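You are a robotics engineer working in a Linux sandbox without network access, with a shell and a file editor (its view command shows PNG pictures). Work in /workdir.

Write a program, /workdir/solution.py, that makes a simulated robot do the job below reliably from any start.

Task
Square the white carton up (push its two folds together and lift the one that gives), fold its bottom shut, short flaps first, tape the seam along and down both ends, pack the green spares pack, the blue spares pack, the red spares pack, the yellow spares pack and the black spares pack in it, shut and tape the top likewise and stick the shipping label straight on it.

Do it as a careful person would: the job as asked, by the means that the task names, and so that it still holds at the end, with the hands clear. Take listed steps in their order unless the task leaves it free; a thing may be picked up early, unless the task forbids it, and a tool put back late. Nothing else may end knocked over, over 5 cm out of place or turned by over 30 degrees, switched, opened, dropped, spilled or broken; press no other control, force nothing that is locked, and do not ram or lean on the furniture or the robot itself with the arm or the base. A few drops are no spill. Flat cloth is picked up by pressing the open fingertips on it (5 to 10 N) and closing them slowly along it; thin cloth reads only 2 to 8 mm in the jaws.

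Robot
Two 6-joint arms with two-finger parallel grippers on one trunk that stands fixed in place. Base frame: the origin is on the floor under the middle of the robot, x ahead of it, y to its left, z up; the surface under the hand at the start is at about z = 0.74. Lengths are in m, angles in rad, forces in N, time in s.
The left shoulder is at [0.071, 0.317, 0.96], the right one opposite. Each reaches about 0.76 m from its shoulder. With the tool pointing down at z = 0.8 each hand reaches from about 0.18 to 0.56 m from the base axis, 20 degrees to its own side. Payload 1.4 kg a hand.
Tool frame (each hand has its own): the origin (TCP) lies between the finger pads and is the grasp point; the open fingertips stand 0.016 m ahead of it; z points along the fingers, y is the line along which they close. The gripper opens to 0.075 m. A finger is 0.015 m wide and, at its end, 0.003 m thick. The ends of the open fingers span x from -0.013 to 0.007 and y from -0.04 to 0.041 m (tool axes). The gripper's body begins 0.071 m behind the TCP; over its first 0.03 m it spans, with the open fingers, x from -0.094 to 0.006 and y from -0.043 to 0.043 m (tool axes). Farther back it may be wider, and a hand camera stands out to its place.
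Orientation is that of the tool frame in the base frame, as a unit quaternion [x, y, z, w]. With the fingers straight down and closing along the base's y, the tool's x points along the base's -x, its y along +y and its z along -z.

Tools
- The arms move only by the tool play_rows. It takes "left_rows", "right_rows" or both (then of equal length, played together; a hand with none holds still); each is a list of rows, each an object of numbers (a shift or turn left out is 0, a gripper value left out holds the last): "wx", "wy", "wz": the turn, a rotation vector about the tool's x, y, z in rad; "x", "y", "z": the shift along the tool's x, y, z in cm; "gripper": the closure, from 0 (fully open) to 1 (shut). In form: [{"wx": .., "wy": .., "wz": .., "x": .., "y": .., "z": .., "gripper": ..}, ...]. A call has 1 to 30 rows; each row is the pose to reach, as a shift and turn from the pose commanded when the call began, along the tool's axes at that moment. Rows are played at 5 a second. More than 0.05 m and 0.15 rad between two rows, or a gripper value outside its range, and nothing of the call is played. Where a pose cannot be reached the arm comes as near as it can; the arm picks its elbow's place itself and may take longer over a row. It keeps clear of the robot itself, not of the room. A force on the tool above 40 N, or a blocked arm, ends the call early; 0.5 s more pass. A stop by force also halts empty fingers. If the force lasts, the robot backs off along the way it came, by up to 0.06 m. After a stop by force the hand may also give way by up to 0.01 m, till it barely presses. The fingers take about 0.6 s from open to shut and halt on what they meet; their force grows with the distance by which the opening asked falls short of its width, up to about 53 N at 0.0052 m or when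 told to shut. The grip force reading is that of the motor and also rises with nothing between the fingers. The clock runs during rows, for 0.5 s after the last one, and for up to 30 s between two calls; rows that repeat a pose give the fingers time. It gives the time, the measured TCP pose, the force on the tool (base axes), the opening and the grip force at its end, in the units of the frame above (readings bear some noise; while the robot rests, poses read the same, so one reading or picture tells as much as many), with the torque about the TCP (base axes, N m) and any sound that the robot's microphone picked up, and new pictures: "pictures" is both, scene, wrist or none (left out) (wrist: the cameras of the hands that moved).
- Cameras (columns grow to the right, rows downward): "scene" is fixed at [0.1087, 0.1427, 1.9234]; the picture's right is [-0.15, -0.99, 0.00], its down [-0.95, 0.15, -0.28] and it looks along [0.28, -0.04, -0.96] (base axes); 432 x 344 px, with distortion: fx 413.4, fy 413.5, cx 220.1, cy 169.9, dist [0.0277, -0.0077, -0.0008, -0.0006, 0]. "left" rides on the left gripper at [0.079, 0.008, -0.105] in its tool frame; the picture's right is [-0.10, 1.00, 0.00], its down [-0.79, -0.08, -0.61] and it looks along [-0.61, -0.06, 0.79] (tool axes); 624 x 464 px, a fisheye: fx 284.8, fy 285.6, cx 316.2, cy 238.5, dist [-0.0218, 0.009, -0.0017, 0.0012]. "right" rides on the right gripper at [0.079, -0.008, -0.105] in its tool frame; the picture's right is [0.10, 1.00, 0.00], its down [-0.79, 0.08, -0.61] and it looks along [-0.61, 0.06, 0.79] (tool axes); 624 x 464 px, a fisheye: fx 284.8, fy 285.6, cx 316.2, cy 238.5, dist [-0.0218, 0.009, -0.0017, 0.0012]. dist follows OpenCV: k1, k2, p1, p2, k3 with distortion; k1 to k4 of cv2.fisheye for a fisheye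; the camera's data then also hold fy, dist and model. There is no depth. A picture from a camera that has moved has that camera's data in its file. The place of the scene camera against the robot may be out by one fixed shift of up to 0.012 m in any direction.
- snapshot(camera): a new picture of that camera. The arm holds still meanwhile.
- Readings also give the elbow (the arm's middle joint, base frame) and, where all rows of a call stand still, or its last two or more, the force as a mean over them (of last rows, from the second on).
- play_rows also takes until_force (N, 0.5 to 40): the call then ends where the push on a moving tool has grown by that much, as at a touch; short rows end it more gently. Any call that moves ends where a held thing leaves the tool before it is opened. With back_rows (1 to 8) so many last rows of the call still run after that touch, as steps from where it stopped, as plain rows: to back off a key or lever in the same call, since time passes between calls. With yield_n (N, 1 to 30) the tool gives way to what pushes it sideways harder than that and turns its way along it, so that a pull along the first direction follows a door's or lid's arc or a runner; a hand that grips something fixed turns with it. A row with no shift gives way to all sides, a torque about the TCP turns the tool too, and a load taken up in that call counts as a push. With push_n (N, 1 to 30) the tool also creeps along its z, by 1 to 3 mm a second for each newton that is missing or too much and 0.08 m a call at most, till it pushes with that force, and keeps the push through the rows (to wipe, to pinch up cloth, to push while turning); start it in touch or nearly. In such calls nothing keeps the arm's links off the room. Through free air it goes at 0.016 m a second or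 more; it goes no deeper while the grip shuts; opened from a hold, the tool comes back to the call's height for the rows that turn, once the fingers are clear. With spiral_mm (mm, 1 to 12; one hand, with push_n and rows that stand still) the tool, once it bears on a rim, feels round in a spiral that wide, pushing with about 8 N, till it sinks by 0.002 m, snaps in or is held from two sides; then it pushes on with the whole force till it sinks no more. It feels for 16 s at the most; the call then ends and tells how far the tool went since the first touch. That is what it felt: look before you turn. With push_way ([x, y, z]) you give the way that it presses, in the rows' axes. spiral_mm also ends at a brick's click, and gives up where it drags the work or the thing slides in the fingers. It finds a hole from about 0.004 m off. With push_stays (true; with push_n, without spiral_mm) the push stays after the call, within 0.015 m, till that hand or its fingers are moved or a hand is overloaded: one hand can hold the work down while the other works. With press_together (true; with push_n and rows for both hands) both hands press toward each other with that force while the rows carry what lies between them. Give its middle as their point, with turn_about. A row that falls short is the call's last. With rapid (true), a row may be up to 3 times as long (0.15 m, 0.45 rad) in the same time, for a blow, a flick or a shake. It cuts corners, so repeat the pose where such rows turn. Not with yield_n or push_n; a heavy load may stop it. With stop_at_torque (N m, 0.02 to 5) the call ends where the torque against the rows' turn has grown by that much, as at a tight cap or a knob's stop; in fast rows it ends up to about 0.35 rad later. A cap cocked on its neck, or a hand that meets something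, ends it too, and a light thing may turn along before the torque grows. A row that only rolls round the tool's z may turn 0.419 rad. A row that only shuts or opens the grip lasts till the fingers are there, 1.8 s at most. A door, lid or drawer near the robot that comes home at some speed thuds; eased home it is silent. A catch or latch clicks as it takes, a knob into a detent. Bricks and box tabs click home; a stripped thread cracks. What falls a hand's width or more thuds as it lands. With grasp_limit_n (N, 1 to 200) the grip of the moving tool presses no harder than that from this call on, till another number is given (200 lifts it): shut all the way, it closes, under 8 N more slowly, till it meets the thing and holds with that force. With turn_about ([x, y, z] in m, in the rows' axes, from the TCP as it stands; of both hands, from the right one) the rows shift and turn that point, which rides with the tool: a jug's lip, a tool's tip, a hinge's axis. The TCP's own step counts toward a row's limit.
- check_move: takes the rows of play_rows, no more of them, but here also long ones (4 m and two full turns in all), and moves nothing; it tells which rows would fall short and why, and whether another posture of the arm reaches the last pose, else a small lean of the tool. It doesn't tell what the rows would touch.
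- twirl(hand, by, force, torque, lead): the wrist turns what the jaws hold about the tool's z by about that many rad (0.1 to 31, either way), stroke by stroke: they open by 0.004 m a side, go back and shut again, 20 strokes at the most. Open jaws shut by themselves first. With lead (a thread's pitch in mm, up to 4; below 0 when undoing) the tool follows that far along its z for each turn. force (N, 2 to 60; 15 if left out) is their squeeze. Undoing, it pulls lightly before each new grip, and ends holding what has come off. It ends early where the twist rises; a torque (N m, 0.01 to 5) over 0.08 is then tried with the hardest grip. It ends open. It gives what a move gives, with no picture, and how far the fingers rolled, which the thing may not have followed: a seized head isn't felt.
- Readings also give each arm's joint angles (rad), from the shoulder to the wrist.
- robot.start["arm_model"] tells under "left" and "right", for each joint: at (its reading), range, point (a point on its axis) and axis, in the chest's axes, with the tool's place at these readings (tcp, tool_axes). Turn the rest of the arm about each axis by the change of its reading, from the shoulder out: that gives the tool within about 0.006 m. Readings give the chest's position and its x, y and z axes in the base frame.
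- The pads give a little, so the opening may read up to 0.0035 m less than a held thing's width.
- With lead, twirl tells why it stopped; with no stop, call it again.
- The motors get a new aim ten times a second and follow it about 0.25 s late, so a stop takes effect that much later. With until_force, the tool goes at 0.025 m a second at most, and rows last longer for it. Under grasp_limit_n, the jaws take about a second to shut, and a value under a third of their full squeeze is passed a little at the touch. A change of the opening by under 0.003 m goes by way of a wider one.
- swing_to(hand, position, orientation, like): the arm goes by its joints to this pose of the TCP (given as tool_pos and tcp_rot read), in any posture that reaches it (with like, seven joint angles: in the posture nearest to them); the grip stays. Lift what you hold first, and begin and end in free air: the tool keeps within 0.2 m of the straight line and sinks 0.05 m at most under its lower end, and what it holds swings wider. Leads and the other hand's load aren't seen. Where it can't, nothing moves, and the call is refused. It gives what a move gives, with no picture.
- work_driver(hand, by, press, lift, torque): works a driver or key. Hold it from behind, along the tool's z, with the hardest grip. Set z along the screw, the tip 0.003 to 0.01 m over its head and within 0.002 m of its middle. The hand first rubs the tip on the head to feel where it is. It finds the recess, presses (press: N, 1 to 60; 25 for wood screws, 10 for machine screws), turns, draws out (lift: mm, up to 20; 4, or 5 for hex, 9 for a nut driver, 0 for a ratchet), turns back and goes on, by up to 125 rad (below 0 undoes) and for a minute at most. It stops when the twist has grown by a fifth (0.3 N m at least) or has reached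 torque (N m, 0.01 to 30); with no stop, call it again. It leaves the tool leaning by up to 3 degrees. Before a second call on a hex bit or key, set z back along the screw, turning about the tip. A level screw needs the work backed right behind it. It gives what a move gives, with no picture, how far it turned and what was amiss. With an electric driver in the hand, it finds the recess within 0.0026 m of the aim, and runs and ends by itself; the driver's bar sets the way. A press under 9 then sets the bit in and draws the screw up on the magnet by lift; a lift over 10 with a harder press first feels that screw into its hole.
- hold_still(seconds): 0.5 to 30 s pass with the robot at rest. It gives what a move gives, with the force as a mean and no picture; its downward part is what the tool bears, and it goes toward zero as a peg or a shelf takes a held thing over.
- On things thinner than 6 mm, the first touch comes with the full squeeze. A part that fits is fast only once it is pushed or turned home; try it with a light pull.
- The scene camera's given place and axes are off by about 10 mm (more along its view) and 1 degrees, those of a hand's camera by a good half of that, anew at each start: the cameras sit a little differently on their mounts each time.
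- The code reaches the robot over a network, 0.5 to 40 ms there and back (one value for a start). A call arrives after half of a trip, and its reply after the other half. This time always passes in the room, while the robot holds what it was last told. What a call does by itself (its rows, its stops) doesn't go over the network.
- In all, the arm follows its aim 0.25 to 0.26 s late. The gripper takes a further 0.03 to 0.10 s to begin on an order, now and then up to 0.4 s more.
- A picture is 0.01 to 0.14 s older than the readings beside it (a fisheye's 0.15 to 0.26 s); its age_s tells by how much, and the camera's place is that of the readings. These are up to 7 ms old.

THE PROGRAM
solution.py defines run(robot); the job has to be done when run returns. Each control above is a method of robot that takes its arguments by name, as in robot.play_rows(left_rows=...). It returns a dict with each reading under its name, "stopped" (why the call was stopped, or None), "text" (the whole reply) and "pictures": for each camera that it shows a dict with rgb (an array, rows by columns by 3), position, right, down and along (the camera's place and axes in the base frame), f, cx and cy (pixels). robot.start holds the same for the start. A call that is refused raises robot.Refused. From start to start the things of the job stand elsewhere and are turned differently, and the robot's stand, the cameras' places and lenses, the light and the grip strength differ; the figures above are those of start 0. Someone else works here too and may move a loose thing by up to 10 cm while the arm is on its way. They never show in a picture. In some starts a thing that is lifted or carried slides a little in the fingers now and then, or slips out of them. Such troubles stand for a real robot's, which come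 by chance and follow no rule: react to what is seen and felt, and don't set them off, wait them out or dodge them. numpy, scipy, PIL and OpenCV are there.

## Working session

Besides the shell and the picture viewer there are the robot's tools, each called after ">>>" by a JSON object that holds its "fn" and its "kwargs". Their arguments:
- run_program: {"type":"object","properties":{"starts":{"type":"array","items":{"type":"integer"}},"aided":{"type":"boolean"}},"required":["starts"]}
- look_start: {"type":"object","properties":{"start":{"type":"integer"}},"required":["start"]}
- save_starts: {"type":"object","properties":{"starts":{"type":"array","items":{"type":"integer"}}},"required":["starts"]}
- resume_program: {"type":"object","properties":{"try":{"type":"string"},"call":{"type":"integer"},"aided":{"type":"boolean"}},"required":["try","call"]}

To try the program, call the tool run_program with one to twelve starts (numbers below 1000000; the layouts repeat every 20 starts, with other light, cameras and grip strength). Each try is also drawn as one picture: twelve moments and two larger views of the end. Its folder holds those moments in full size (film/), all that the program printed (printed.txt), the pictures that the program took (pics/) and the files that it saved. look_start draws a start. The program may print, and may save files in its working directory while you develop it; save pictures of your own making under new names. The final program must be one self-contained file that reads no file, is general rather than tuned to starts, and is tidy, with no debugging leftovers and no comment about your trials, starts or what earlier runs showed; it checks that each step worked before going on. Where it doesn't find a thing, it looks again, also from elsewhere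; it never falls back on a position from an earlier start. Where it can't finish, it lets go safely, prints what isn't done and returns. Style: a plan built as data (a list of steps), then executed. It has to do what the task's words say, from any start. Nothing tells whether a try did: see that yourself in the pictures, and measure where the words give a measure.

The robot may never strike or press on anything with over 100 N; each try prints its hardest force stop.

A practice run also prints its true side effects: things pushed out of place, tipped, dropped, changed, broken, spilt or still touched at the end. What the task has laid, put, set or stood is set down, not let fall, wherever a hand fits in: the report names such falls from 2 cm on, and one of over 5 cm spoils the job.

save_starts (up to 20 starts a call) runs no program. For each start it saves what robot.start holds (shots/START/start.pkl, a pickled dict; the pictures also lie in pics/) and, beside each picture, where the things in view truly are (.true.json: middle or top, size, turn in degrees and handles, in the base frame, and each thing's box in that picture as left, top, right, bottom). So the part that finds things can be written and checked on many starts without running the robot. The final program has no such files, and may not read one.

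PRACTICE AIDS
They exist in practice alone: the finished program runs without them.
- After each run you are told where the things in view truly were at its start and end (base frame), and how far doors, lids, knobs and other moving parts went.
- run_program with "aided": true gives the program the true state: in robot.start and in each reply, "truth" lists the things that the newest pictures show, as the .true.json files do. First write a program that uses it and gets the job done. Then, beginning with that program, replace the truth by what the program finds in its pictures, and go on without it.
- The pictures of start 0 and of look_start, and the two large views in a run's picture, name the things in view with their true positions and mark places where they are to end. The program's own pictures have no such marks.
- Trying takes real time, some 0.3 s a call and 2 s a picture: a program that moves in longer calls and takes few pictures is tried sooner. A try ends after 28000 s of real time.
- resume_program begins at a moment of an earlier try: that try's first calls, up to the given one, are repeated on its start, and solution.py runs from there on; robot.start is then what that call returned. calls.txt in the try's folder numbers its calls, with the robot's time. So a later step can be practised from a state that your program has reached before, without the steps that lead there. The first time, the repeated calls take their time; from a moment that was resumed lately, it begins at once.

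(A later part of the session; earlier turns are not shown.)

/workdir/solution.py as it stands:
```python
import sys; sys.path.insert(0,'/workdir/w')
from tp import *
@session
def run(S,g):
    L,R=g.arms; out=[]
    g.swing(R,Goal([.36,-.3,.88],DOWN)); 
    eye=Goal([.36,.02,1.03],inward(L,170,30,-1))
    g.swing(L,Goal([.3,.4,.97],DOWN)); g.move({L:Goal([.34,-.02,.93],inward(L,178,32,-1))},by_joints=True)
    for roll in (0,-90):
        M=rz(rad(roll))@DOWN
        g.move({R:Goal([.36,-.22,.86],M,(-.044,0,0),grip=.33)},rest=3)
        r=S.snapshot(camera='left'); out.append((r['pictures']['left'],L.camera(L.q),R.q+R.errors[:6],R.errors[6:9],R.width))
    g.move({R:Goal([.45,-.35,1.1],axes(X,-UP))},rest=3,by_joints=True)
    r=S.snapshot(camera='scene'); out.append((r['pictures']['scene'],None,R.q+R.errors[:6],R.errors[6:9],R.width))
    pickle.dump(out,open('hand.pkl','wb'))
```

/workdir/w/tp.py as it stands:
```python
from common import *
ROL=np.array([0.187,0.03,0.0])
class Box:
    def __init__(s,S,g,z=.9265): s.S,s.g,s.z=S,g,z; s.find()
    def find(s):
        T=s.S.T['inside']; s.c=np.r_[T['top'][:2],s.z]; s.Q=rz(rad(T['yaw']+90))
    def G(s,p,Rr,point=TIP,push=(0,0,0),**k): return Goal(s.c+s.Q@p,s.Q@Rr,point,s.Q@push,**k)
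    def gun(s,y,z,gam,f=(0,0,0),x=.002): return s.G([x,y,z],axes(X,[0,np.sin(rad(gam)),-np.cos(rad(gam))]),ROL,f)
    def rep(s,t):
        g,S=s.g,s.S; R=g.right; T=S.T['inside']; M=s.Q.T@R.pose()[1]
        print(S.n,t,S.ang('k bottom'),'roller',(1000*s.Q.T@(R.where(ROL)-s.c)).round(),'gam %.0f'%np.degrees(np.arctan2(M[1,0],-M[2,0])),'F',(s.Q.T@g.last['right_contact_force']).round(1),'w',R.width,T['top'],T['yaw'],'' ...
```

```bash
cd /workdir; for r in 022 025 033 041 044 046 047; do echo "=== $r"; cat runs/${r}_start0/solution.py; done; echo ==== turn; cat w/exp_turn.py; echo === label; cat w/exp_label.py; cat runs/051_start*/solution.py
```

```text
=== 022
import sys; sys.path.insert(0,'/workdir/src')
from dev import *
@session
def run(S,g):
    L,R=g.arms
    g.swing(R,Goal([.36,-.27,.9],DOWN)); g.swing(L,Goal([.3,.42,.93],DOWN))
    h=Goal([0.371+.03,-0.277+.001,0.769],rz(rad(2))@DOWN)
    g.move({R:[h.but(UP*.06),h]},speed=.1); g.grip(1,R)
    R.load=(3.8,np.array([-.085,0,0])); a=rad(-75); h2=Goal([0.29,-0.33,0.769],rz(a)@DOWN)
    g.move({R:[h.but(UP*.03),h2.but(UP*.03),h2]},speed=.1); R.load=None; g.grip(0,R); g.move({R:h2.but(UP*.1)})
    Q=rz(rad(17)); F=np.array([.366,.153,.74])+Q@[0,.12,0]
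    def left(F,Q,tilt,d=0,h=0,f=(0,0,0),**k): return Goal(F+Q@[0,.004+d,.002+h],Q@rx(rad(-tilt))@DOWN,TIP,Q@f,**k)
    def right(F,Q,a,tilt,f=(0,0,0),d=0,h=0,**k): return Goal(F+Q@[0,-.24-.17*np.cos(rad(a))-d,.004+.17*np.sin(rad(a))+h],Q@rx(rad(tilt))@DOWN,[0,-.002,.008],Q@f,**k)
    def rep(t): print(S.n,t,S.ang('wall'),S.T['back wall']['pivot'],'F',g.last['left_contact_force'],g.last['right_contact_force'],'e',((L.where()-L.goal.spot)*1000).round(0),((R.where(R.goal.point)-R.goal.spot)*1000).round(0))
    g.move({L:left(F,Q,25,.006,.05,grip=1),R:right(F,Q,2,45,d=.025,h=.05,grip=.72)},by_joints=True)
    g.move({L:left(F,Q,25,.006),R:right(F,Q,2,45,d=.025,h=.006)},speed=.05); g.snap('right','scene'); rep('down')
    g.move({L:left(F,Q,25,f=[0,-2,-4]),R:right(F,Q,2,45,[0,2,0],h=.006)},speed=.03); g.snap('right','left','scene'); rep('in')
    for a,f in[(8,14),(15,16),(25,14),(40,9),(60,6),(80,4),(95,4)]:
        u=unit([0,.24+.17*np.cos(rad(a)),-.17*np.sin(rad(a))])
        g.move({L:left(F,Q,np.interp(a,[25,95],[25,48]),f=[0,-f*u[1],-3]),R:right(F,Q,a,45,u*f)},speed=.05); rep(a)
        if a in(15,95): g.snap('right','scene')
    F=np.array([.42,.11,.74]); Q=rz(0)
    g.move({L:L.goal.but(UP*.004,push=L.goal.push*[1,1,0])})
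    g.move({L:left(F,Q,48,h=.004,f=[0,-f*u[1],0]),R:right(F,Q,a,45,u*f)},speed=.06); rep('slid')
    g.move({R:right(F,Q,100,35,[0,3,-8])},speed=.05); rep(100); g.snap('right','scene')
    g.move({L:[L.goal.but([0,.05,.05]),Goal([.33,.42,.93],DOWN)]}); g.snap('scene'); rep('left away')
    for a in[115,130,145,160]:
        g.move({R:right(F,Q,a,85-a/2,[0,2,-8])},speed=.06); rep(a)
    g.snap('right','scene')
    for a in[145,130,115,100,85]:
        g.move({R:right(F,Q,a,85-a/2,h=.005)},speed=.08); rep(a)
    g.move({R:R.goal.but([0,-.08,.03])},speed=.05); g.snap('scene'); rep('free')
=== 025
import sys; sys.path.insert(0,'/workdir/src')
from dev import *
@session
def run(S,g):
    L,R=g.arms
    def left(F,Q,tilt,d=0,h=0,f=(0,0,0),**k): return Goal(F+Q@[0,.004+d,.002+h],Q@rx(rad(-tilt))@DOWN,TIP,Q@f,**k)
    def right(F,Q,a,tilt,f=(0,0,0),d=0,h=0,**k): return Goal(F+Q@[0,-.24-.17*np.cos(rad(a))-d,.004+.17*np.sin(rad(a))+h],Q@rx(rad(tilt))@DOWN,[0,-.002,.008],Q@f,**k)
    def rep(t): print(S.n,t,S.ang('wall'),S.T['back wall']['pivot'],'F',g.last['left_contact_force'],g.last['right_contact_force'],'e',((L.where()-L.goal.spot)*1000).round(0),((R.where(R.goal.point)-R.goal.spot)*1000).round(0))
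    F=np.array([.42,.132,.74]); Q=rz(0); g.snap('scene')
    def state():
        g.snap('scene'); T=S.T['back wall']; a=180-T['now']; Q=rz(np.arctan2(-T['axis'][1],-T['axis'][0]))
        F=np.r_[T['pivot'][:2],.74]+Q@[0,.24+.17*np.cos(rad(a)),0]; return F,Q,a
    def release():
        F,Q,a=state()
        for a in[130,115,105,95,85,75,65]:
            g.move({R:right(F,Q,a,min(45,95-a/2),h=.02,d=.015)},speed=.05); print(a,S.T['right wall']['now'],end=' | ')
        g.move({R:R.goal.but([0,-.04,.02])}); rep('free')
    def over():
        F,Q,a=state()
        g.move({L:[left(F,Q,48,.03,.06),left(F,Q,48,.003)],R:[right(F,Q,a,45,d=.02,h=.02)]})
        g.move({R:[right(F,Q,b,45) for b in np.linspace(a,95,4)]+[right(F,Q,100,35,[0,2,-8])]},speed=.06)
        g.move({L:[L.goal.but([0,.05,.05]),L.goal.but([0,.2,.12])]})
        g.move({R:[right(F,Q,a,85-a/2,[0,2,-8]) for a in(115,129)]},speed=.06); rep('over')
    S.hold_still(seconds=15); release()
    over(); release()
    over(); S.hold_still(seconds=30); release()
    over(); S.hold_still(seconds=30); S.hold_still(seconds=30); release()
    g.move({R:Goal([.33,-.3,.95],DOWN)}); g.snap('scene'); S.hold_still(seconds=20); rep('later')
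=== 033
import sys; sys.path.insert(0,'/workdir/w')
from common import *
@session
def run(S,g):
    L,R=g.arms; c=np.array([.441,.001,.876]); rep=lambda t:report(S,g,t)
    def pinch(al,out=0,**k): return Goal(c+[.087,.102+out,.0505]+(-X*np.sin(rad(al))+UP*np.cos(rad(al)))*.064,inward(L,180-al,45,1),**k)
    g.move({a:a.goal.but(Y*a.side*.12+UP*.05) for a in g.arms})
    hold=tip(c+[-.04,0,.047-.022],lean(R,165,0))
    g.move({R:hold.but([0,-.1,.12],R=lean(R,150,20),grip=0),L:pinch(0,.09,grip=.3)},by_joints=True)
    g.move({R:[hold.but(UP*.06),hold.but(push=-4*UP)],L:pinch(0)},speed=.08); rep('ready')
    g.grip(1,L)
    g.move({L:[pinch(al) for al in(20,40,55)]},speed=.05); rep(55)
    g.move({R:[hold.but(UP*.06),hold.but([0,-.03,.125],R=lean(R,150,10))]},speed=.1); rep('up')
    def near(x,z,f=(0,0,0),**k): return tip(c+[x,.02,.0505+.004+z],inward(R,178,20,-1),push=f,**k)
    g.move({R:near(-.065,.105),L:pinch(68)},by_joints=True); rep('round')
    g.move({R:near(-.065,.058)},speed=.1); g.snap('scene','right')
    for al in [0,20,40,55,66]:
        n=np.array([np.cos(rad(al)),0,-np.sin(rad(al))])*3.2
        g.move({R:near(-.089+.0375+.058*np.sin(rad(al)),.058*np.cos(rad(al)),n),L:pinch(68,push=-n*[.7,0,0])},speed=.05); rep(al)
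    g.move({R:near(0,.02,-4*UP),L:pinch(68)}); g.snap('scene','left'); rep('both')
    g.move({L:pinch(68).but(UP*.003,grip=.82)},rest=2); g.move({L:pinch(68,.07).but(UP*.003)},speed=.08); rep('out')
    for z,f in[(.01,8),(0,8),(0,12)]:
        g.move({R:near(0,z,-f*UP)},speed=.05); rep(z)
    g.snap('scene','left','right')
    seam=tip(c+[0,.09,.0545],inward(L,180,45,-1))
    g.move({L:L.goal.but([0,.05,.08])}); g.move({L:seam.but([0,.08,.08],grip=.1)},by_joints=True); g.move({L:[seam.but(UP*.02),seam,seam.but(push=-12*UP)]},speed=.06); rep('held')
    g.move({R:[near(0,.04),near(0,.06).but(-Y*.2)]},speed=.1); rep('away')
    g.snap('scene','left','right')
=== 041
import sys; sys.path.insert(0,'/workdir/w')
from common import *
@session
def run(S,g):
    L,R=g.arms; c=np.array([.45,-.04,.9265]); Q=rz(rad(18)); rep=lambda t:report(S,g,t)
    def G(p,Rr,point=TIP,push=(0,0,0),**k): return Goal(c+Q@p,Q@Rr,point,Q@push,**k)
    def on(s,al,y,r,d=0): return np.array([s*(.087-r*np.sin(rad(al))+d*np.cos(rad(al))),y,r*np.cos(rad(al))+d*np.sin(rad(al))])
    def pinch(s,al,out=0,d=0,**k): return G(on(s,al,(.102 if s>0 else .11)+out,.064,d),inward(L,180-s*al,*((45,1) if s>0 else (80,-1))),(0,0,0),**k)
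    def find():
        nonlocal c,Q
        g.snap('scene'); T=S.T['inside']; c=np.r_[T['top'][:2],.9265]; Q=rz(rad(T['yaw']+90))
    def press(s,al,d=0,f=0,**k): return G(on(s,al,-.07,.064,.002+d),inward(R,165,18,-1),push=-UP*f,**k)
    def crease(s):
        g.move({R:press(s,80,.045,grip=1),L:pinch(s,81,push=-2*UP)},speed=.08); rep('bent')
        g.move({R:[press(s,80,.005),press(s,80,0,6)]},speed=.06); rep('both')
        g.move({L:pinch(s,80,0,.003,grip=.85)},rest=2); g.move({L:pinch(s,80,.05,.003)},speed=.08); rep('out')
        g.move({R:press(s,90,0,12)},speed=.05); rep('flat')
    g.move({R:press(1,80,.05,grip=1),L:pinch(1,58,push=-2*UP)},by_joints=True,speed=.1); rep('dragged')
    crease(1)
    g.move({L:pinch(1,42,.12,grip=.4).but(UP*.05,grip=.4)}); find()
    g.move({L:pinch(-1,0,.09).but(UP*.03)},by_joints=True); g.move({L:pinch(-1,0,.05)},rest=2); g.snap('scene','left')
    g.move({L:pinch(-1,0)},speed=.08); g.grip(1,L); rep('near')
    g.move({L:[pinch(-1,al) for al in(30,60)]},speed=.05); rep(60)
    g.move({R:press(1,90,.065)},speed=.08)
    crease(-1)
    g.move({R:[press(-1,90,.06),press(-1,90,.06).but(-Y*.15)]},speed=.08); find(); rep('free')
    def seam(y,z,f=0,**k): return G([0,y,.002+z],inward(L,180,20,-1),push=-UP*f,**k)
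    g.move({L:seam(.17,.085,grip=0)},by_joints=True); g.move({L:seam(.09,.07)},rest=2); g.snap('left')
    for z,f in((.035,0),(.02,14),(0,20),(0,14)): g.move({L:seam(.09,z,f)},speed=.05); rep(z)
    g.snap('scene','left'); find()
    a=rad(-75); h=Goal(np.array([0.29,-0.33,0.769])+rz(a)[:,0]*.015,rz(a+np.pi)@DOWN)
    g.move({R:h.but(UP*.1,grip=0)},by_joints=True); g.move({R:h},speed=.08); g.grip(1,R)
    R.load=(3.8,np.array([.07,0,0])); g.move({R:h.but(UP*.2)},rest=2)
    ROL=np.array([0.187,0.03,0.0])
    def gun(y,z,gam,f=(0,0,0)): return G([.004,y,z],axes(X,[0,np.sin(rad(gam)),-np.cos(rad(gam))]),ROL,f)
    g.move({R:[gun(-.27,0,0)]},by_joints=True,rest=2)
    g.move({R:[gun(-.17,-.055,10)]},rest=2); st(g,'hover',[R])
    g.snap('scene','left','right'); S.show('red tape gun')
=== 044
import sys; sys.path.insert(0,'/workdir/w')
from common import *
@session
def run(S,g):
    L,R=g.arms; c=np.array([.45,-.04,.9265]); Q=rz(rad(18)); rep=lambda t:report(S,g,t)
    def G(p,Rr,point=TIP,push=(0,0,0),**k): return Goal(c+Q@p,Q@Rr,point,Q@push,**k)
    def find():
        nonlocal c,Q
        T=S.T['inside']; c=np.r_[T['top'][:2],.9265]; Q=rz(rad(T['yaw']+90))
    g.snap('scene'); find()
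    def seam(y,z,f=0,**k): return G([0,y,.002+z],inward(L,180,22,-1),push=-UP*f,**k)
    g.move({L:[L.goal.but(Q@[0,.05,.01]),L.goal.but(Q@[0,.05,.07])]})
    g.move({L:seam(.21,.07,grip=0)},by_joints=True); g.move({L:seam(.085,.06)},rest=2); rep('above')
    for z,f in((.035,0),(.02,7),(0,12)): g.move({L:seam(.085,z,f)},speed=.05); rep(z)
    g.move({R:R.goal.but(UP*.03,push=(0,0,0)),L:seam(.085,0,22)},speed=.05); rep('R up')
    g.move({R:R.goal.but([0,-.15,.04])}); rep('R off')
    g.snap('scene','left'); find()
    a=rad(-75); h=Goal(np.array([0.29,-0.33,0.769])+rz(a)[:,0]*.015,rz(a+np.pi)@DOWN)
    g.move({R:h.but(UP*.1,grip=0)},by_joints=True); g.move({R:h},speed=.08); g.grip(1,R)
    R.load=(3.8,np.array([.07,0,0])); g.move({R:h.but(UP*.2)},rest=2)
    ROL=np.array([0.187,0.03,0.0])
    def gun(y,z,gam,f=(0,0,0)): return G([.004,y,z],axes(X,[0,np.sin(rad(gam)),-np.cos(rad(gam))]),ROL,f)
    g.move({R:[gun(-.27,0,0)]},by_joints=True,rest=2)
    g.move({R:[gun(-.17,-.055,10)]},rest=2); st(g,'hover',[R])
    g.snap('left','scene'); S.show('red tape gun')
=== 046
import sys; sys.path.insert(0,'/workdir/w')
from tp import *
@session
def run(S,g):
    L,R=g.arms; B=Box(S,g); gun,rep=B.gun,B.rep
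    g.move({R:gun(-.14,-.055,15)},speed=.04); rep('near')
    g.move({R:gun(-.136,-.055,15,4*Y)},speed=.04,rest=3); rep('press')
    g.move({R:gun(-.136,-.015,15,3*Y)},speed=.03); rep('up')
    g.move({R:gun(-.136,.002,15,1.5*Y)},speed=.03); rep('up')
    g.move({R:gun(-.128,.018,15)},speed=.03); rep('over')
    g.move({R:gun(-.112,.018,15)},speed=.03); rep('over')
    g.move({R:gun(-.112,.014,15,-5*UP)},speed=.03); rep('land')
    g.move({R:gun(-.06,.014,15,-5*UP)},speed=.03); rep('top'); g.snap('scene')
    g.move({R:gun(.0,.014,25,-5*UP)},speed=.03); rep('top')
    g.move({R:gun(.03,.014,32,-5*UP)},speed=.03); rep('top')
    g.snap('left','scene'); S.show('red tape gun')
    g.move({L:L.goal.but(UP*.03,push=(0,0,0))},speed=.04,rest=5); rep('L up')
    g.move({L:L.goal.but([0,.1,0])}); g.snap('left','scene'); rep('L off')
=== 047
import sys; sys.path.insert(0,'/workdir/w')
from tp import *
@session
def run(S,g):
    L,R=g.arms; B=Box(S,g); gun,rep=B.gun,B.rep
    g.move({L:L.goal.but([0,.08,0])}); g.move({L:Goal([.33,.40,.82],rz(.45)@inward(L,175,30,-1))},by_joints=True)
    g.move({R:gun(.07,.014,0,-5*UP)},speed=.05); rep('top')
    g.move({R:gun(.11,.014,-50,-5*UP)},speed=.05); rep('top')
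    g.move({R:gun(.122,.014,-55,-2*UP)},speed=.03); rep('edge')
    g.move({R:gun(.133,.010,-55,-1*UP)},speed=.02); rep('corner')
    g.move({R:gun(.136,.0,-55,)},speed=.02); rep('corner')
    g.move({R:gun(.136,-.02,-55,-Y)},speed=.02); rep('down')
    g.move({R:gun(.136,-.06,-55,-Y)},speed=.02); rep('down'); g.snap('left','scene')
    for gam in (-45,-38,-30,-22):
        g.move({R:gun(.136,-.06,gam,-Y)},speed=.04); rep('cut')
    g.move({R:gun(.17,-.06,-22)},speed=.04); rep('away')
    g.snap('left','scene'); S.show('red tape gun')
==== turn
import sys; sys.path.insert(0,'/workdir/src')
from dev import *
def inward(a,psi,lam,cam=1):
    psi,lam=rad(psi),rad(lam); d=np.array([np.sin(psi),0,np.cos(psi)]); n=np.array([0,-a.side,0])
    return axes(d*np.cos(lam)+n*np.sin(lam),cam*(n*np.cos(lam)-d*np.sin(lam)))
@session
def run(S,g):
    L,R=g.arms; Y=np.array([0,1.,0])
    g.snap('scene'); c=np.array(S.T['right wall']['centre'])+Y*.122; print(c)
    def rep(t): print(S.n,t,S.ang('bottom'),'F',g.last['left_contact_force'],g.last['right_contact_force'],'e',*[((a.where(a.goal.point)-a.goal.spot)*1000).round(0) for a in g.arms])
    def clamp(a,c,al,d=0,f=0,**k): return tip(c+Y*a.side*(.125+d),inward(a,117+al,55),push=-Y*a.side*f,**k)
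    g.move({a:clamp(a,c+UP*.08,0,.06,grip=.2) for a in g.arms},by_joints=True)
    g.move({a:[clamp(a,c,0,.03)] for a in g.arms})
    g.move({a:[clamp(a,c,0),clamp(a,c,0,0,7)] for a in g.arms},speed=.04); g.snap('scene'); rep('clamp')
    at=lambda al,h:np.array([.44,0,.74+h+.089*np.cos(rad(al))+.1355*np.sin(rad(al))])
    g.move({a:[clamp(a,at(al,.015),al,0,7) for al in range(0,91,15)] for a in g.arms},speed=.1,spin=.45); g.snap('scene'); rep('turned'); S.show('right wall','left wall','back wall','white carton')
    g.move({a:[clamp(a,at(90,0),90,0,7),clamp(a,at(90,0),90,.03)] for a in g.arms},speed=.04); g.snap('scene'); rep('set'); S.show('right wall','left wall','back wall','white carton','inside')
    c=at(90,0)
    def flap(a,al,f=0,d=0,**k):
        u=-Y*a.side*np.sin(rad(al))+UP*np.cos(rad(al)); n=Y*a.side*np.cos(rad(al))+UP*np.sin(rad(al))
        return tip(c+Y*a.side*.122+UP*.047+u*.06+n*(.004+d),inward(a,np.interp(al,[0,70],[150,175]),np.interp(al,[0,120],[52,32]),-1),push=-n*f,**k)
    g.move({a:clamp(a,c+UP*.07,60,.12,grip=1) for a in g.arms})
    g.move({a:flap(a,0,d=.1) for a in g.arms},by_joints=True); g.move({a:flap(a,0,d=.015) for a in g.arms}); g.snap('scene','left','right'); rep('ready')
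    for al in [15,30,45,60,75,90,105,120,132]:
        g.move({a:flap(a,al,2) for a in g.arms},speed=.05); rep(al)
    g.snap('scene','left'); S.hold_still(seconds=15)
    for al in [115,100,85,70,55,40]:
        g.move({a:flap(a,al) for a in g.arms},speed=.04); rep(al)
    g.snap('scene','left')
=== label
import sys; sys.path.insert(0,'/workdir/w')
from tp import *
@session
def run(S,g):
    L,R=g.arms; B=Box(S,g)
    def rep(t):
        T=S.T['shipping label']; print(S.n,t,(1000*B.Q.T@(T['centre']-B.c)).round(),T['yaw']-S.T['inside']['yaw'],T['tilt'],T['foot_top_z'],T['n']==S.n,S.T['inside']['top'],'R',(1000*B.Q.T@(R.where()-B.c)).round(),g.last['right_contact_force'],R.width)
    def P(y,z,t=27,**k): return B.G([y,.02,z+.002],ry(rad(t))@rz(rad(25))@axes(X,-Y),**k)
    def W(y,z,f=0,x=-.04,**k): return B.G([y,.02,z+.002],inward(L,175,30,-1),push=-UP*f,**k)
    g.move({R:P(-.12,.10),L:W(.02,.05).but(Y*.15,grip=1)},by_joints=True)
    for y,z in ((-.02,.075),(-.025,.05),(-.035,.025),(-.041,.006)):
        g.move({R:P(y,z)},speed=.05,rest=1); rep('down')
    g.snap('left')
    g.move({L:[W(.02,.03),W(.02,0),W(.02,0,6)]},speed=.07); rep('pin')
    g.move({R:P(-.041,.010,grip=.85)},rest=2); rep('open'); g.snap('right')
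    g.move({R:P(-.08,.012)},speed=.02); rep('out'); g.move({R:P(-.2,.05)}); rep('away')
    g.move({L:W(-.05,0,6)},speed=.04); rep('wiped')
    g.move({L:[W(-.05,.04),W(0,.08).but(Y*.02)]},speed=.08,rest=2); rep('free'); g.snap('left','scene')
import sys; sys.path.insert(0,'/workdir/w')
from tp import *
@session
def run(S,g):
    L,R=g.arms; B=Box(S,g)
    T=S.T['shipping label']; c=np.array(T['centre']); Q=rz(rad(T['yaw']+90))
    def P(d,t=25,z=0,**k): return Goal(c+Q@[-.057+d,0,z],Q@ry(rad(t))@rz(rad(25))@axes(X,-Y),TIP,**k)
    g.move({R:P(-.02)},rest=2); g.snap('right'); print(S.T['label feeder'])
    g.move({R:P(.016,z=-.002)},speed=.03,rest=2); st(g,'at',[R])
    g.grip(1,R); g.snap('right'); st(g,'shut',[R]); S.show('shipping label')
    for d,z in ((0,.005),(-.03,.015),(-.04,.05),(-.04,.17)):
        g.move({R:P(d,25,z)},speed=.03,rest=1); st(g,'pull',[R]); S.show('shipping label')
        if z in(.015,.17): g.snap('right')
    print(S.T['shipping label']); g.snap('scene')
```

```bash
cd /workdir; cat w/ex.py w/dry.py w/cal.py w/cal2.py w/cal3.py w/cal4.py w/cal5.py w/tab.py w/m.py w/c.py; python3 w/tab.py
```

```text
import sys; sys.path.insert(0,'/workdir/w')
from common import *
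from b_body import *
L,R=A0('left'),A0('right'); ROL=np.array([0.187,0.03,0.0])
GUN=np.array([[x,0,0,.016] for x in(-.05,-.025,0,.06)]+[[.131+.028*np.cos(a),.027+.028*np.sin(a),0,.028] for a in np.arange(8)*np.pi/4]+[[.2,-.01,0,.02]])
GUNT=np.c_[(GUN[:,:3]-[.045,0,0])*[1,-1,-1],GUN[:,3]]
def balls(a,G,w=0,gun=False): return arm_balls(a.hand,a.q(G)[0],np.r_[hand_balls(w),GUNT] if gun else hand_balls(w))
def sc(a,G,w=0,gun=False,other=None,boxes=[]):
    m=a.margin(G)
    if m<-.05: return m
    B=balls(a,G,w,gun); m=min(m,10*box_gaps(B[2:],TRUNK+[BASE.box([2,2,.1],[1.1,0,.69])]).min())
    if boxes: m=min(m,10*box_gaps(np.r_[B[2:12],B[32:44]],boxes).min()+.1)
    if other is not None: m=min(m,10*ball_gaps(B,other).min())
    return m
def study(cx,cy,yaw,z):
    F=standing(cx,cy,rad(yaw),z); G=lambda p,Rr,point=TIP:Goal(F(p),F.R@Rr,point)
    box=[F.box([.178,.248,.3],[0,0,-.15])]
    on=lambda s,al,y,r:np.array([s*(.087-r*np.sin(rad(al))),y,r*np.cos(rad(al))])
    o={}
    for s in(1,-1):
        o['far' if s>0 else 'near']=max((min(sc(L,G(on(s,al,.11+out,.064),inward(L,180-s*al,lam,cam),(0,0,0)),boxes=box) for al,out in((81,0),(81,.04),(40,0),(0,0))),(lam,cam)) for lam in(30,45,60,70,80,90,100,110) for cam in(1,-1))
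    o['holder']=max((sc(R,G([-.04,0,-.025],lean(R,psi,0)),.075),psi) for psi in(150,165,180))
    o['Rseam']=max((min(sc(R,G([0,-.07,h],inward(R,180,lam,cam)),.075) for h in(0,.07)),(lam,cam)) for lam in(10,20,30) for cam in(1,-1))
    o['Lseam']=max((min(sc(L,G([0,.085,h],inward(L,180,lam,cam)),.075) for h in(0,.03)),(lam,cam)) for lam in(10,20,30) for cam in(1,-1))
    gun=lambda y,h,gam:G([0,y,h],axes(X,[0,np.sin(rad(gam)),-np.cos(rad(gam))]),ROL)
    o['gun0']=(min(sc(R,gun(*k),.022,True) for k in((-.16,-.06,15),(-.13,.02,15),(.02,.014,30))),)
    best=(-9,)
    for g1,g2 in((-72,-52),(-60,-52),(-52,-52)):
        gs=[gun(.128,.012,g1),gun(.136,-.062,g2)]; m=min(sc(R,k,.022,True) for k in gs)
        if m<best[0]: continue
        B=np.vstack([balls(R,k,.022,True) for k in gs])
        for x in(-.055,0,.055):
            for y in(.07,.03,-.01):
                p=F([x,y,0]); az=np.arctan2(p[1]-.3,p[0]-.06)
                for lean_,side in((0,0),(15,0),(30,0),(15,20),(15,-20)):
                    for roll in(-90,0,90):
                        A=Goal(p,rz(az)@ry(-rad(lean_))@rx(rad(side))@DOWN@rz(rad(roll)),TIP)
                        if min(m,L.margin(A))>best[0]: best=max(best,(min(m,sc(L,A,other=B)),(g1,x,y,lean_,side,roll)))
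    o['cross']=best
    return o
if __name__=='__main__':
  for z in(.9265,.842):
    for yaw in(0,15,30):
        print('z',z,'yaw',yaw)
        for cx in(.36,.40,.44,.48,.52):
            row=''
            for cy in(-.15,-.1,-.05,0):
                o=study(cx,cy,yaw,z); k=sorted(o,key=lambda k:o[k][0]); row+=f' | {o[k[0]][0]:5.2f} {k[0]:5s} {o[k[1]][0]:5.2f} {k[1]:5s}'
            print(f'{cx:.2f}',row)
"""dry.py [try call]: runs solution.py on an echo robot, prints small reach margins"""
import sys,pickle,copy,importlib.util,traceback,io,contextlib,os
sys.path[:0]=['/workdir/src','/workdir/w']
from dev import *
import b_rig
class Echo:
    class Refused(Exception): pass
    def __init__(s,start): s.start=start; s.r={k:v for k,v in start.items()}
    def play_rows(s,**kw):
        for h in SIDE:
            if h+'_rows' in kw:
                rows=kw[h+'_rows']; w=rows[-1]; R=Rot.from_quat(s.r[h+'_tcp_rot']).as_matrix()
                s.r[h+'_tool_pos']=np.array(s.r[h+'_tool_pos'])+R@[w.get(k,0)/100 for k in'xyz']; s.r[h+'_tcp_rot']=Rot.from_matrix(R@turned([w.get('w'+k,0) for k in'xyz'])).as_quat()
        s.r['clock']+=len(rows)/5+.5; return dict(s.r,stopped=None)
    def swing_to(s,hand,position,orientation,**k): s.r[hand+'_tool_pos']=position; s.r[hand+'_tcp_rot']=orientation; return dict(s.r,stopped=None)
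    def snapshot(s,**k): return dict(s.r,stopped=None)
    hold_still=snapshot
start=pickle.load(open('/workdir/shots/0/start.pkl','rb'))
if len(sys.argv)>2:
    for n,name,kw,r in pickle.load(open(f'/workdir/runs/{sys.argv[1]}/log.pkl','rb')):
        if n<=int(sys.argv[2]) and 'clock' in r: start.update(r)
low={}; order=b_rig.Arm.order
def spy(arm,goal):
    q,m=arm.motors(goal); f=[f for f in traceback.extract_stack() if f.filename.endswith('solution.py')][0]; k=(f.lineno,arm.hand)
    if m<low.get(k,(.15,))[0]: low[k]=(round(m,2),np.degrees(q).round(),goal.spot)
    try: return order(arm,goal)
    except Trouble: P,R=arm_points(arm.hand,q); return P[4],R
b_rig.Arm.order=spy
sp=importlib.util.spec_from_file_location('s','/workdir/solution.py'); m=importlib.util.module_from_spec(sp); sp.loader.exec_module(m)
os.chdir('/tmp'); o=io.StringIO(); E=Echo(start)
with contextlib.redirect_stdout(o): m.run(E)
print(*o.getvalue().splitlines()[-2:],sep='\n'); print('sim seconds',round(E.r['clock']-start['clock']))
for k,v in low.items(): print(k,*v)
from u import *
from d_see import *
def flat(half=.1355,l=.1175,r=-.2875):
    return np.array([[x,y,z] for x in(-half,half) for y,z in[(l,0),(l,.0078),(-.05,.0137),(r,.0137),(r,.006),(-.12,0)]])
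def load(run):
    D=pickle.load(open(f'/workdir/runs/{run}/cal.pkl','rb')); T={}
    for c,r,*_ in D:
        for t in r['truth']: T[t['name']+str(t.get('size',[''])[0])]=t
    a=rad(T['white carton inside0.228']['yaw']+90)
    o=(np.array(T['white carton front bottom flap']['pivot'])+T['white carton front top flap']['pivot'])/2
    b=(np.array(T['white carton back bottom flap']['pivot'])+T['white carton back top flap']['pivot'])/2
    return D,T,(o[0],o[1],a)
def draw(v,im,C,col=(0,0,255),pairs=None):
    for i,j in (v.silhouette(C) if pairs is None else pairs):
        cv2.polylines(im,[(v.pixels(np.linspace(C[i],C[j],12))*16).astype(np.int32)],False,col,1,cv2.LINE_AA,4)
if __name__=='__main__':
  for st in [19,7,0,12]:
    D,T,pose=load(f'017_start{st}'); C=placed(flat(),*pose); out=[]; ims=[]
    packs=[placed(block(t['size']),*t['centre'][:2],rad(t['yaw']),t['centre'][2]) for n,t in T.items() if 'spares' in n]
    for c,r,aim,rd in D[1:]:
        v=View(r['pictures'][c]); p0,R0=v.p.copy(),v.R.copy(); x=np.zeros(6)
        for reach,s in[(30,8),(20,4),(12,2),(6,1),(4,.5)]:
            B=[(C,v.edges(C,v.card,v.table,reach))]+([(P,v.edges(P,1-v.table,v.table,reach)) for P in packs] if reach<15 else [])
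            f=lambda x:np.concatenate([misses(P,p0+x[:3],R0@turned(x[3:]),F) for P,F in B])*285
            sol=least_squares(lambda x:np.r_[soft(f(x)/s),x/np.r_[[.02]*3,[.08]*3]],x,x_scale=.01); x=sol.x
            v.p,v.R=p0+x[:3],R0@turned(x[3:])
        e=f(x); cov=np.linalg.inv(sol.jac.T@sol.jac)
        out.append(dict(h=c,p0=p0,R0=R0,p=v.p,R=v.R,cov=cov,rd=rd[1],aim=aim,n=len(e),e=np.median(abs(e)) if len(e) else 9,B=B))
        if st==7 and len(ims)<12:
            print(c,len(e),'%.2f'%out[-1]['e'],(x[:3]*1000).round(0),np.degrees(x[3:]).round(1),(np.sqrt(np.diag(cov))[:3]*1000).round(1))
            im=v.rgb[...,::-1].copy()
            for P,F in B: draw(v,im,P)
            ims.append(im)
    for o in out: o['rd']={k:w for k,w in o['rd'].items() if k not in('pictures','truth','text')}
    pickle.dump(out,open(f'/workdir/w/cal{st}.pkl','wb'))
    if ims: cv2.imwrite('/workdir/w/a.png',np.vstack([np.hstack(ims[i:i+2]) for i in(2,4)]))
from cal import *
np.set_printoptions(precision=2)
# refine dims
for st in [19,7,0,12]:
    out=[o for o in pickle.load(open(f'/workdir/w/cal{st}.pkl','rb')) if o['n']>130 and o['e']<.8]
    D,T,pose=load(f'017_start{st}')
    def res(o,x,d):
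        C=placed(flat(*d[:3]),pose[0]+d[3],pose[1],pose[2]+d[4])
        return np.concatenate([misses(C if k==0 else P,o['p']+x[:3],o['R']@turned(x[3:]),F)*285+d[5+(k>0)] for k,(P,F) in enumerate(o['B'])])
    d=np.array([.1355,.1175,-.2875,0,0,0,0])
    for it in range(5):
        H=np.zeros((7,7));b=np.zeros(7);K=[]
        for o in out:
            r=res(o,np.zeros(6),d); w=1/np.sqrt(1+r*r/.3)/.4
            A=np.array([(res(o,e*1e-5,d)-r)/1e-5*w for e in np.eye(6)]).T; B=np.array([(res(o,np.zeros(6),d+e*1e-5)-r)/1e-5*w for e in np.eye(7)]).T
            Ai=np.linalg.pinv(A); B2=B-A@(Ai@B); H+=B2.T@B2; b+=B2.T@(r*w); K.append((Ai,B,r*w)); o['cov']=Ai@Ai.T; o['e']=np.median(abs(r))
        dd=-np.linalg.solve(H,b); d+=dd
        for o,(Ai,B,r) in zip(out,K):
            x=-Ai@(r+B@dd); o['p']=o['p']+x[:3]; o['R']=o['R']@turned(x[3:])
    print(st,len(out),d[:5]*1000,d[5:],np.mean([o['e'] for o in out]))
    pickle.dump(out,open(f'/workdir/w/calb{st}.pkl','wb'))
from cal import *
np.set_printoptions(precision=2)
def jac(h,q,pt):
    P,R=arm_points(h,q); t=rz(q[0]); ax=[UP,t[:,1],t[:,1],t[:,1],(t@ry(q[1]+q[2]+q[3]))[:,0],R[:,2]]; o=[arm_base(h),P[0],P[1],P[2],P[3],P[3]]
    return np.array([np.cross(a,pt-b) for a,b in zip(ax,o)])
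def grav(h,q):
    P,R=arm_points(h,q); t=np.zeros(6)
    for m,pt,n in[(1.47,(P[0]+P[1])/2,2),(.98,(P[1]+P[2])/2,3),(.47,P[2]*.3+P[3]*.7,4),(.4,P[3]+R[:,2]*.036,5),(.7,P[3]+R[:,2]*.08,6)]: t[:n]+=(jac(h,q,pt)@[0,0,-9.81*m])[:n]
    return t
def data(st,h):
    O=[o for o in pickle.load(open(f'/workdir/w/calb{st}.pkl','rb')) if o['h']==h and np.sqrt(np.diag(o['cov'])[:3].max())<.0012]
    for o in O:
        p,R=np.array(o['rd'][h+'_tool_pos']),Rot.from_quat(o['rd'][h+'_tcp_rot']).as_matrix()
        o['q']=joints_for(h,p,R)[0]; o['cp']=R.T@(o['p0']-p); o['cR']=R.T@o['R0']; o['g']=grav(h,o['q']); o['lag']=joints_for(h,*o['aim'])[0]-o['q']
    return O
TERMS=dict(off=lambda o:np.ones(6),sag=lambda o:o['g'],lin=lambda o:o['q']-[0,.4,1.4,0,0,0],back=lambda o:np.tanh(o['g']/.05),lag=lambda o:np.sign(o['lag']),s1=lambda o:np.sin(o['q']),c1=lambda o:np.cos(o['q']),s2=lambda o:np.sin(2*o['q']),c2=lambda o:np.cos(2*o['q']))
def fit(st,h,terms,base=False):
    O=data(st,h); n=len(terms)
    def f(x):
        x=x.reshape(-1,6); r=[]
        for o in O:
            P,R=arm_points(h,o['q']+sum(x[1+k]*TERMS[t](o) for k,t in enumerate(terms)))
            p=P[-1]+R@(o['cp']+x[0,:3]); R=R@o['cR']@turned(x[0,3:])
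            if base: Q=turned(x[-1,3:]); p=arm_base(h)+Q@(p-arm_base(h))+x[-1,:3]; R=Q@R
            r.append(np.r_[(p-o['p'])/.001,rotvec(o['R'].T@R)/.003])
        return np.array(r)
    s=least_squares(lambda x:np.r_[f(x).ravel(),x/.1],np.zeros(6*(n+1+base))); r=f(s.x); k=np.sqrt(r.size/max(r.size-s.x.size,1))
    return s.x.reshape(-1,6),np.sqrt((r[:,:3]**2).mean())*k,np.sqrt((r[:,3:]**2).mean())*.172*k,len(O)
if __name__=='__main__':
  for terms,base in[(['off'],0),(['off'],1),(['off','sag'],0),(['off','lin'],0),(['off','back'],0),(['off','sag','back'],0),(['off','sag','lin'],0),(['off','sag','lag'],0),(['off','sag','s1','c1'],0)]:
    print(terms,base,' '.join('%.1f/%.2f(%d)'%fit(st,h,terms,base)[1:] for st in[19,7,0,12] for h in SIDE))
from cal3 import *
np.set_printoptions(precision=1)
def cols(h,o):
    q=o['q']; P,R=arm_points(h,q); t=rz(q[0]); c=(o['p0']+o['p'])/2
    fr=[np.eye(3),t,t@ry(q[1]),t@ry(q[1]+q[2]-FORE_BEND),t@ry(q[1]+q[2]+q[3]),t@ry(q[1]+q[2]+q[3])@rx(q[4]),R]
    org=[arm_base(h),arm_base(h),P[0],P[1],P[2],P[3],P[3]]; axi=[None,2,1,1,1,0,2]
    tr=lambda a:np.r_[a,0,0,0]; ro=lambda a,b:np.r_[np.cross(a,c-b),a]; C={}
    for k in range(7):
        for i in range(3):
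            C[f't{k}'+'xyz'[i]]=tr(fr[k][:,i]); C[f'r{k}'+'xyz'[i]]=ro(fr[k][:,i],org[k] if k<6 else c)
        if k:
            J=ro(fr[k][:,axi[k]],org[k])
            for n,f in TERMS.items(): C[f'{n}{k}']=J*f(o)[k-1]
    return C
S=[]
for st in[19,7,0,12]:
  for h in SIDE:
    O=data(st,h); W=[]
    for o in O:
        T=np.eye(6); T[3:,3:]=o['R']; cov=T@o['cov']@T.T*9+np.diag([.0005**2]*3+[.001**2]*3); W.append(np.linalg.inv(np.linalg.cholesky(cov)))
    S.append((st,h,[{k:w@v for k,v in cols(h,o).items()} for o,w in zip(O,W)],np.array([w@np.r_[o['p']-o['p0'],rotvec(o['R']@o['R0'].T)] for o,w in zip(O,W)]),W))
def fit(s,names):
    A=np.array([[c[n] for n in names] for c in s[2]]).transpose(0,2,1); y=s[3]; w=np.ones(len(y))
    for it in range(6):
        a=(A*w[:,None,None]).reshape(-1,len(names)); x=np.linalg.solve(a.T@a+np.eye(len(names))*100,a.T@(y*w[:,None]).ravel()); r=A@x-y; e=(r**2).mean(1); w=1/np.sqrt(1+e/2)
    return x,np.median(e)*y.size/(y.size-len(names)),r
names=[f'off{k}' for k in range(1,7)]+[a+b for a in('t6','r6') for b in 'xyz']
for it in range(9):
    sc={n:[fit(s,names+[n])[1] for s in S] for n in S[0][2][0] if n not in names}; o=sorted(sc,key=lambda n:np.mean(np.log(sc[n])))
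    print([(n,round(float(np.exp(np.mean(np.log(sc[n])))),2)) for n in o[:5]],np.array(sc[o[0]])); names.append(o[0])
print(names)
for s in S: print(s[0],s[1][0],fit(s,names[:18])[0]*1000)
from cal3 import *
from b_rig import *
np.set_printoptions(precision=1); out=[]
SG=np.r_[.006,.006,.008,.08,.025,.03,[.02]*3,[.008]*3,[.01]*3]
for st in[19,7,0,12]:
    s=pickle.load(open(f'/workdir/shots/{st}/start.pkl','rb')); e={}
    for h in SIDE:
        a=Arm(h,s); O=data(st,h)
        def f(x):
            r=[]
            for o in O:
                p,R=a.camera(o['q'],x); r.append(np.linalg.solve(np.linalg.cholesky(o['cov']*9+np.diag([.001**2]*3+[.002**2]*3)),np.r_[p-o['p'],rotvec(o['R'].T@R)]))
            return np.ravel(r)
        x=least_squares(lambda x:np.r_[f(x),x/SG],np.zeros(15),loss='soft_l1').x; x=least_squares(lambda x:np.r_[soft(f(x)),x/SG],x).x; e[h]=x
        q=joints_for(h,arm_base(h)+[.3,0,-.15],DOWN)[0]
        print(st,h[0],x*1000,'ref err',(a.pose(q,x)[0]-a.pose(q)[0])*1000)
    out.append((s['pictures']['scene']['position'],e))
pickle.dump(out,open('/workdir/w/errors.pkl','wb'))
import json,pickle,numpy as np
for i in range(20):
    T={}
    for c in ['scene','left','right']:
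        for t in json.load(open(f'shots/{i}/pics/000_{c}.true.json'))['things']:
            T[(t['name'],tuple(t.get('size',[])))]=t
    s=pickle.load(open(f'shots/{i}/start.pkl','rb'))
    o=f'{i:2d} cam {s["pictures"]["scene"]["position"].round(2)} '
    for (n,sz),t in sorted(T.items()):
        if n in('white carton','red tape gun','shipping label'): o+=f' {n.split()[-1]} {t["centre"]} {t["yaw"]}'+(str(sz) if i<1 or n=='white carton' else '')
    print(o)
    print('     ',[(t['centre'][:2],t['yaw']) for (n,sz),t in sorted(T.items()) if n=='spares pack'], set(sz for (n,sz) in T if n=='spares pack') if i<3 else '')
    if i<3: print([n for n,_ in T])
#!/usr/bin/env python3
"""montage: m.py out cols scale files..."""
import sys,cv2,numpy as np,os
out,cols,sc=sys.argv[1],int(sys.argv[2]),float(sys.argv[3])
ims=[]
for f in sys.argv[4:]:
    im=cv2.imread(f)
    if im is None: continue
    W=int(624*sc);H=int(464*sc)
    s=min(W/im.shape[1],H/im.shape[0])
    im=cv2.resize(im,None,fx=s,fy=s,interpolation=cv2.INTER_CUBIC if s>1 else cv2.INTER_AREA)
    c=np.zeros((H,W,3),np.uint8); c[:im.shape[0],:im.shape[1]]=im[:H,:W]
    cv2.putText(c,os.path.basename(f)[:-4],(3,14),0,.5,(0,255,255),1)
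    ims.append(c)
while len(ims)%cols: ims.append(ims[0]*0)
cv2.imwrite(out,np.vstack([np.hstack(ims[i:i+cols]) for i in range(0,len(ims),cols)]))
#!/usr/bin/env python3
"""crops: c.py out cols size file:x:y:half[:rot] ..."""
import sys,cv2,numpy as np,os
out,cols,S=sys.argv[1],int(sys.argv[2]),int(sys.argv[3]); ims=[]
for a in sys.argv[4:]:
    f,x,y,h,*r=a.split(':'); im=cv2.imread(f); x,y,h=float(x),float(y),float(h); s=S/2/h
    c=cv2.warpAffine(im,np.array([[s,0,S/2-s*x],[0,s,S/2-s*y]]),(S,S),flags=cv2.INTER_CUBIC)
    c=(255*(c/255.)**.7).astype(np.uint8)
    if r: c=c[::-1,::-1].copy()
    cv2.putText(c,os.path.basename(f)[:-4],(3,14),0,.5,(0,255,255),1); ims.append(c)
while len(ims)%cols: ims.append(ims[0]*0)
cv2.imwrite(out,np.vstack([np.hstack(ims[i:i+cols]) for i in range(0,len(ims),cols)]))
 0 cam [0.11 0.14 1.92]  gun [0.463, -0.256, 0.769] 2.0(0.307, 0.125, 0.058) label [0.622, -0.415, 0.815] -126.0(0.076, 0.114, 0.0) carton [0.366, 0.153, 0.742] -73.0(0.24, 0.101, 0.004)
      [([0.594, 0.312], -43.0), ([0.551, 0.447], -124.0), ([0.442, 0.365], -110.0), ([0.455, 0.547], 20.0), ([0.649, 0.178], 89.0)] {(0.06, 0.036, 0.024), (0.085, 0.05, 0.032), (0.075, 0.045, 0.026), (0.062, 0.04, 0.03), (0.09, 0.052, 0.04)}
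['white carton', 'spares pack', 'white carton inside', 'spares pack', 'spares pack', 'spares pack', 'spares pack', 'shipping label', 'white carton back bottom flap', 'white carton back wall', 'white carton front bottom flap', 'white carton left bottom flap', 'white carton back top flap', 'white carton left wall', 'white carton front top flap', 'red tape gun']
 1 cam [0.03 0.24 1.95]  label [0.52, -0.534, 0.815] -117.0 carton [0.266, 0.048, 0.742] -90.0(0.24, 0.101, 0.004)
      [([0.485, 0.146], -167.0), ([0.43, 0.3], 39.0), ([0.261, 0.292], 172.0), ([0.283, 0.449], -109.0), ([0.5, 0.417], -126.0)] {(0.06, 0.036, 0.024), (0.085, 0.05, 0.032), (0.075, 0.045, 0.026), (0.062, 0.04, 0.03), (0.09, 0.052, 0.04)}
['white carton', 'spares pack', 'white carton inside', 'spares pack', 'spares pack', 'spares pack', 'spares pack', 'shipping label', 'white carton back wall', 'white carton left wall', 'white carton back top flap', 'white carton front top flap', 'white carton back bottom flap', 'white carton front bottom flap', 'white carton left top flap', 'white carton left bottom flap']
 2 cam [ 0.09 -0.06  1.84]  gun [0.363, -0.156, 0.769] 2.0 label [0.352, -0.317, 0.815] -89.0 carton [0.315, 0.277, 0.742] -70.0(0.24, 0.101, 0.004)
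      [([0.564, 0.203], -30.0), ([0.214, 0.456], 88.0), ([0.522, 0.347], 129.0), ([0.294, 0.673], 10.0), ([0.421, 0.562], -155.0)] {(0.06, 0.036, 0.024), (0.085, 0.05, 0.032), (0.075, 0.045, 0.026), (0.062, 0.04, 0.03), (0.09, 0.052, 0.04)}
['white carton', 'spares pack', 'white carton inside', 'spares pack', 'spares pack', 'spares pack', 'spares pack', 'shipping label', 'white carton back bottom flap', 'white carton back wall', 'red tape gun', 'white carton back top flap', 'white carton front bottom flap', 'white carton left bottom flap', 'white carton left wall', 'white carton front top flap']
 3 cam [0.16 0.39 1.82]  label [0.406, -0.4, 0.815] -109.0 carton [0.352, 0.189, 0.742] -90.0(0.24, 0.101, 0.004)
      [([0.526, 0.184], -98.0), ([0.318, 0.532], 76.0), ([0.508, 0.479], 25.0), ([0.284, 0.377], 81.0), ([0.381, 0.397], -114.0)] 
 4 cam [0.04 0.41 2.12]  gun [0.413, -0.306, 0.769] 2.0 label [0.505, -0.455, 0.815] -90.0
      [([0.615, 0.298], 109.0), ([0.26, 0.388], -140.0), ([0.589, 0.209], 11.0), ([0.371, 0.424], -133.0), ([0.431, 0.296], -175.0)] 
 5 cam [-0.11  0.23  2.16]  label [0.392, -0.433, 0.815] -80.0 carton [0.36, 0.13, 0.742] -102.0(0.24, 0.101, 0.004)
      [([0.298, 0.328], 51.0), ([0.517, 0.347], 99.0), ([0.487, 0.529], 34.0), ([0.429, 0.353], 57.0), ([0.611, 0.331], 113.0)] 
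 6 cam [0.22 0.1  1.9 ]  gun [0.413, -0.206, 0.769] 2.0 label [0.532, -0.37, 0.815] -121.0 carton [0.393, 0.21, 0.742] -71.0(0.24, 0.101, 0.004)
      [([0.621, 0.265], 116.0), ([0.441, 0.417], 158.0), ([0.515, 0.544], -34.0), ([0.3, 0.443], -1.0), ([0.58, 0.432], -120.0)] 
 7 cam [0.23 0.07 1.88]  gun [0.513, -0.256, 0.769] 2.0 label [0.538, -0.437, 0.815] -89.0
      [([0.531, 0.447], -174.0), ([0.418, 0.417], 96.0), ([0.721, 0.377], -85.0), ([0.687, 0.169], -109.0), ([0.524, 0.335], -82.0)] 
 8 cam [0.22 0.01 1.87]  gun [0.513, -0.206, 0.769] 2.0 label [0.605, -0.355, 0.815] -90.0
      [([0.674, 0.292], -99.0), ([0.49, 0.57], 68.0), ([0.563, 0.341], -177.0), ([0.443, 0.406], -91.0), ([0.627, 0.457], -72.0)] 
 9 cam [-0.04  0.2   1.87]  gun [0.413, -0.156, 0.769] 2.0 label [0.465, -0.347, 0.815] -70.0 carton [0.338, 0.228, 0.742] -93.0(0.24, 0.101, 0.004)
      [([0.528, 0.251], 32.0), ([0.331, 0.624], 76.0), ([0.527, 0.545], 138.0), ([0.623, 0.438], 4.0), ([0.358, 0.436], 116.0)] 
10 cam [-0.    0.16  2.17]  gun [0.413, -0.306, 0.769] 2.0 label [0.45, -0.461, 0.815] -114.0
      [([0.641, 0.06], 118.0), ([0.275, 0.375], 42.0), ([0.566, 0.017], -98.0), ([0.606, 0.267], -89.0), ([0.359, 0.288], -14.0)] 
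11 cam [-0.22  0.43  1.96]  label [0.52, -0.524, 0.815] -98.0 carton [0.387, 0.027, 0.742] -76.0(0.24, 0.101, 0.004)
      [([0.635, 0.281], 71.0), ([0.413, 0.315], 174.0), ([0.519, 0.378], 66.0), ([0.365, 0.226], -71.0), ([0.528, 0.239], -45.0)] 
12 cam [0.15 0.08 1.92]  label [0.563, -0.516, 0.815] -123.0 carton [0.443, 0.034, 0.742] -104.0(0.24, 0.101, 0.004)
      [([0.475, 0.342], -31.0), ([0.508, 0.221], -60.0), ([0.673, 0.117], -49.0), ([0.618, 0.227], -146.0), ([0.336, 0.244], -137.0)] 
13 cam [-0.12 -0.27  2.14]  label [0.424, -0.53, 0.815] -91.0 carton [0.348, 0.044, 0.742] -70.0(0.24, 0.101, 0.004)
      [([0.534, 0.289], 71.0), ([0.374, 0.421], 114.0), ([0.511, 0.389], 78.0), ([0.274, 0.279], -115.0), ([0.398, 0.254], 84.0)] 
14 cam [-0.07 -0.08  2.22]  label [0.682, -0.541, 0.815] -65.0 carton [0.401, 0.047, 0.742] -83.0(0.24, 0.101, 0.004)
      [([0.674, 0.271], 68.0), ([0.663, 0.379], -27.0), ([0.497, 0.253], -84.0), ([0.435, 0.371], 169.0), ([0.748, 0.166], 138.0)] 
15 cam [ 0.14 -0.06  1.82]  gun [0.463, -0.156, 0.769] 2.0 label [0.694, -0.191, 0.815] -110.0
      [([0.44, 0.543], 7.0), ([0.351, 0.591], -114.0), ([0.536, 0.522], 97.0), ([0.31, 0.481], -108.0), ([0.693, 0.422], 67.0)] 
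16 cam [0.16 0.21 1.85]  gun [0.513, -0.206, 0.769] 2.0 label [0.635, -0.356, 0.815] -96.0
      [([0.704, 0.141], 159.0), ([0.391, 0.522], -72.0), ([0.682, 0.24], -3.0), ([0.485, 0.375], -86.0), ([0.686, 0.369], 11.0)] 
17 cam [0.05 0.26 2.23]  label [0.667, -0.457, 0.815] -125.0 carton [0.391, 0.057, 0.742] -82.0(0.24, 0.101, 0.004)
      [([0.353, 0.268], 124.0), ([0.471, 0.262], 79.0), ([0.537, 0.373], 146.0), ([0.33, 0.349], 180.0), ([0.561, 0.27], 7.0)] 
18 cam [0.03 0.22 1.82]  label [0.455, -0.455, 0.815] -90.0 carton [0.35, 0.09, 0.742] -90.0(0.24, 0.101, 0.004)
      [([0.516, 0.392], -65.0), ([0.238, 0.257], -50.0), ([0.32, 0.471], -152.0), ([0.391, 0.357], 162.0), ([0.594, 0.286], 3.0)] 
19 cam [0.06 0.33 2.18]  label [0.505, -0.405, 0.815] -90.0 carton [0.4, 0.14, 0.742] -90.0(0.24, 0.101, 0.004)
      [([0.48, 0.308], 174.0), ([0.598, 0.386], 80.0), ([0.488, 0.441], -74.0), ([0.264, 0.4], -23.0), ([0.382, 0.518], -97.0)] 
```

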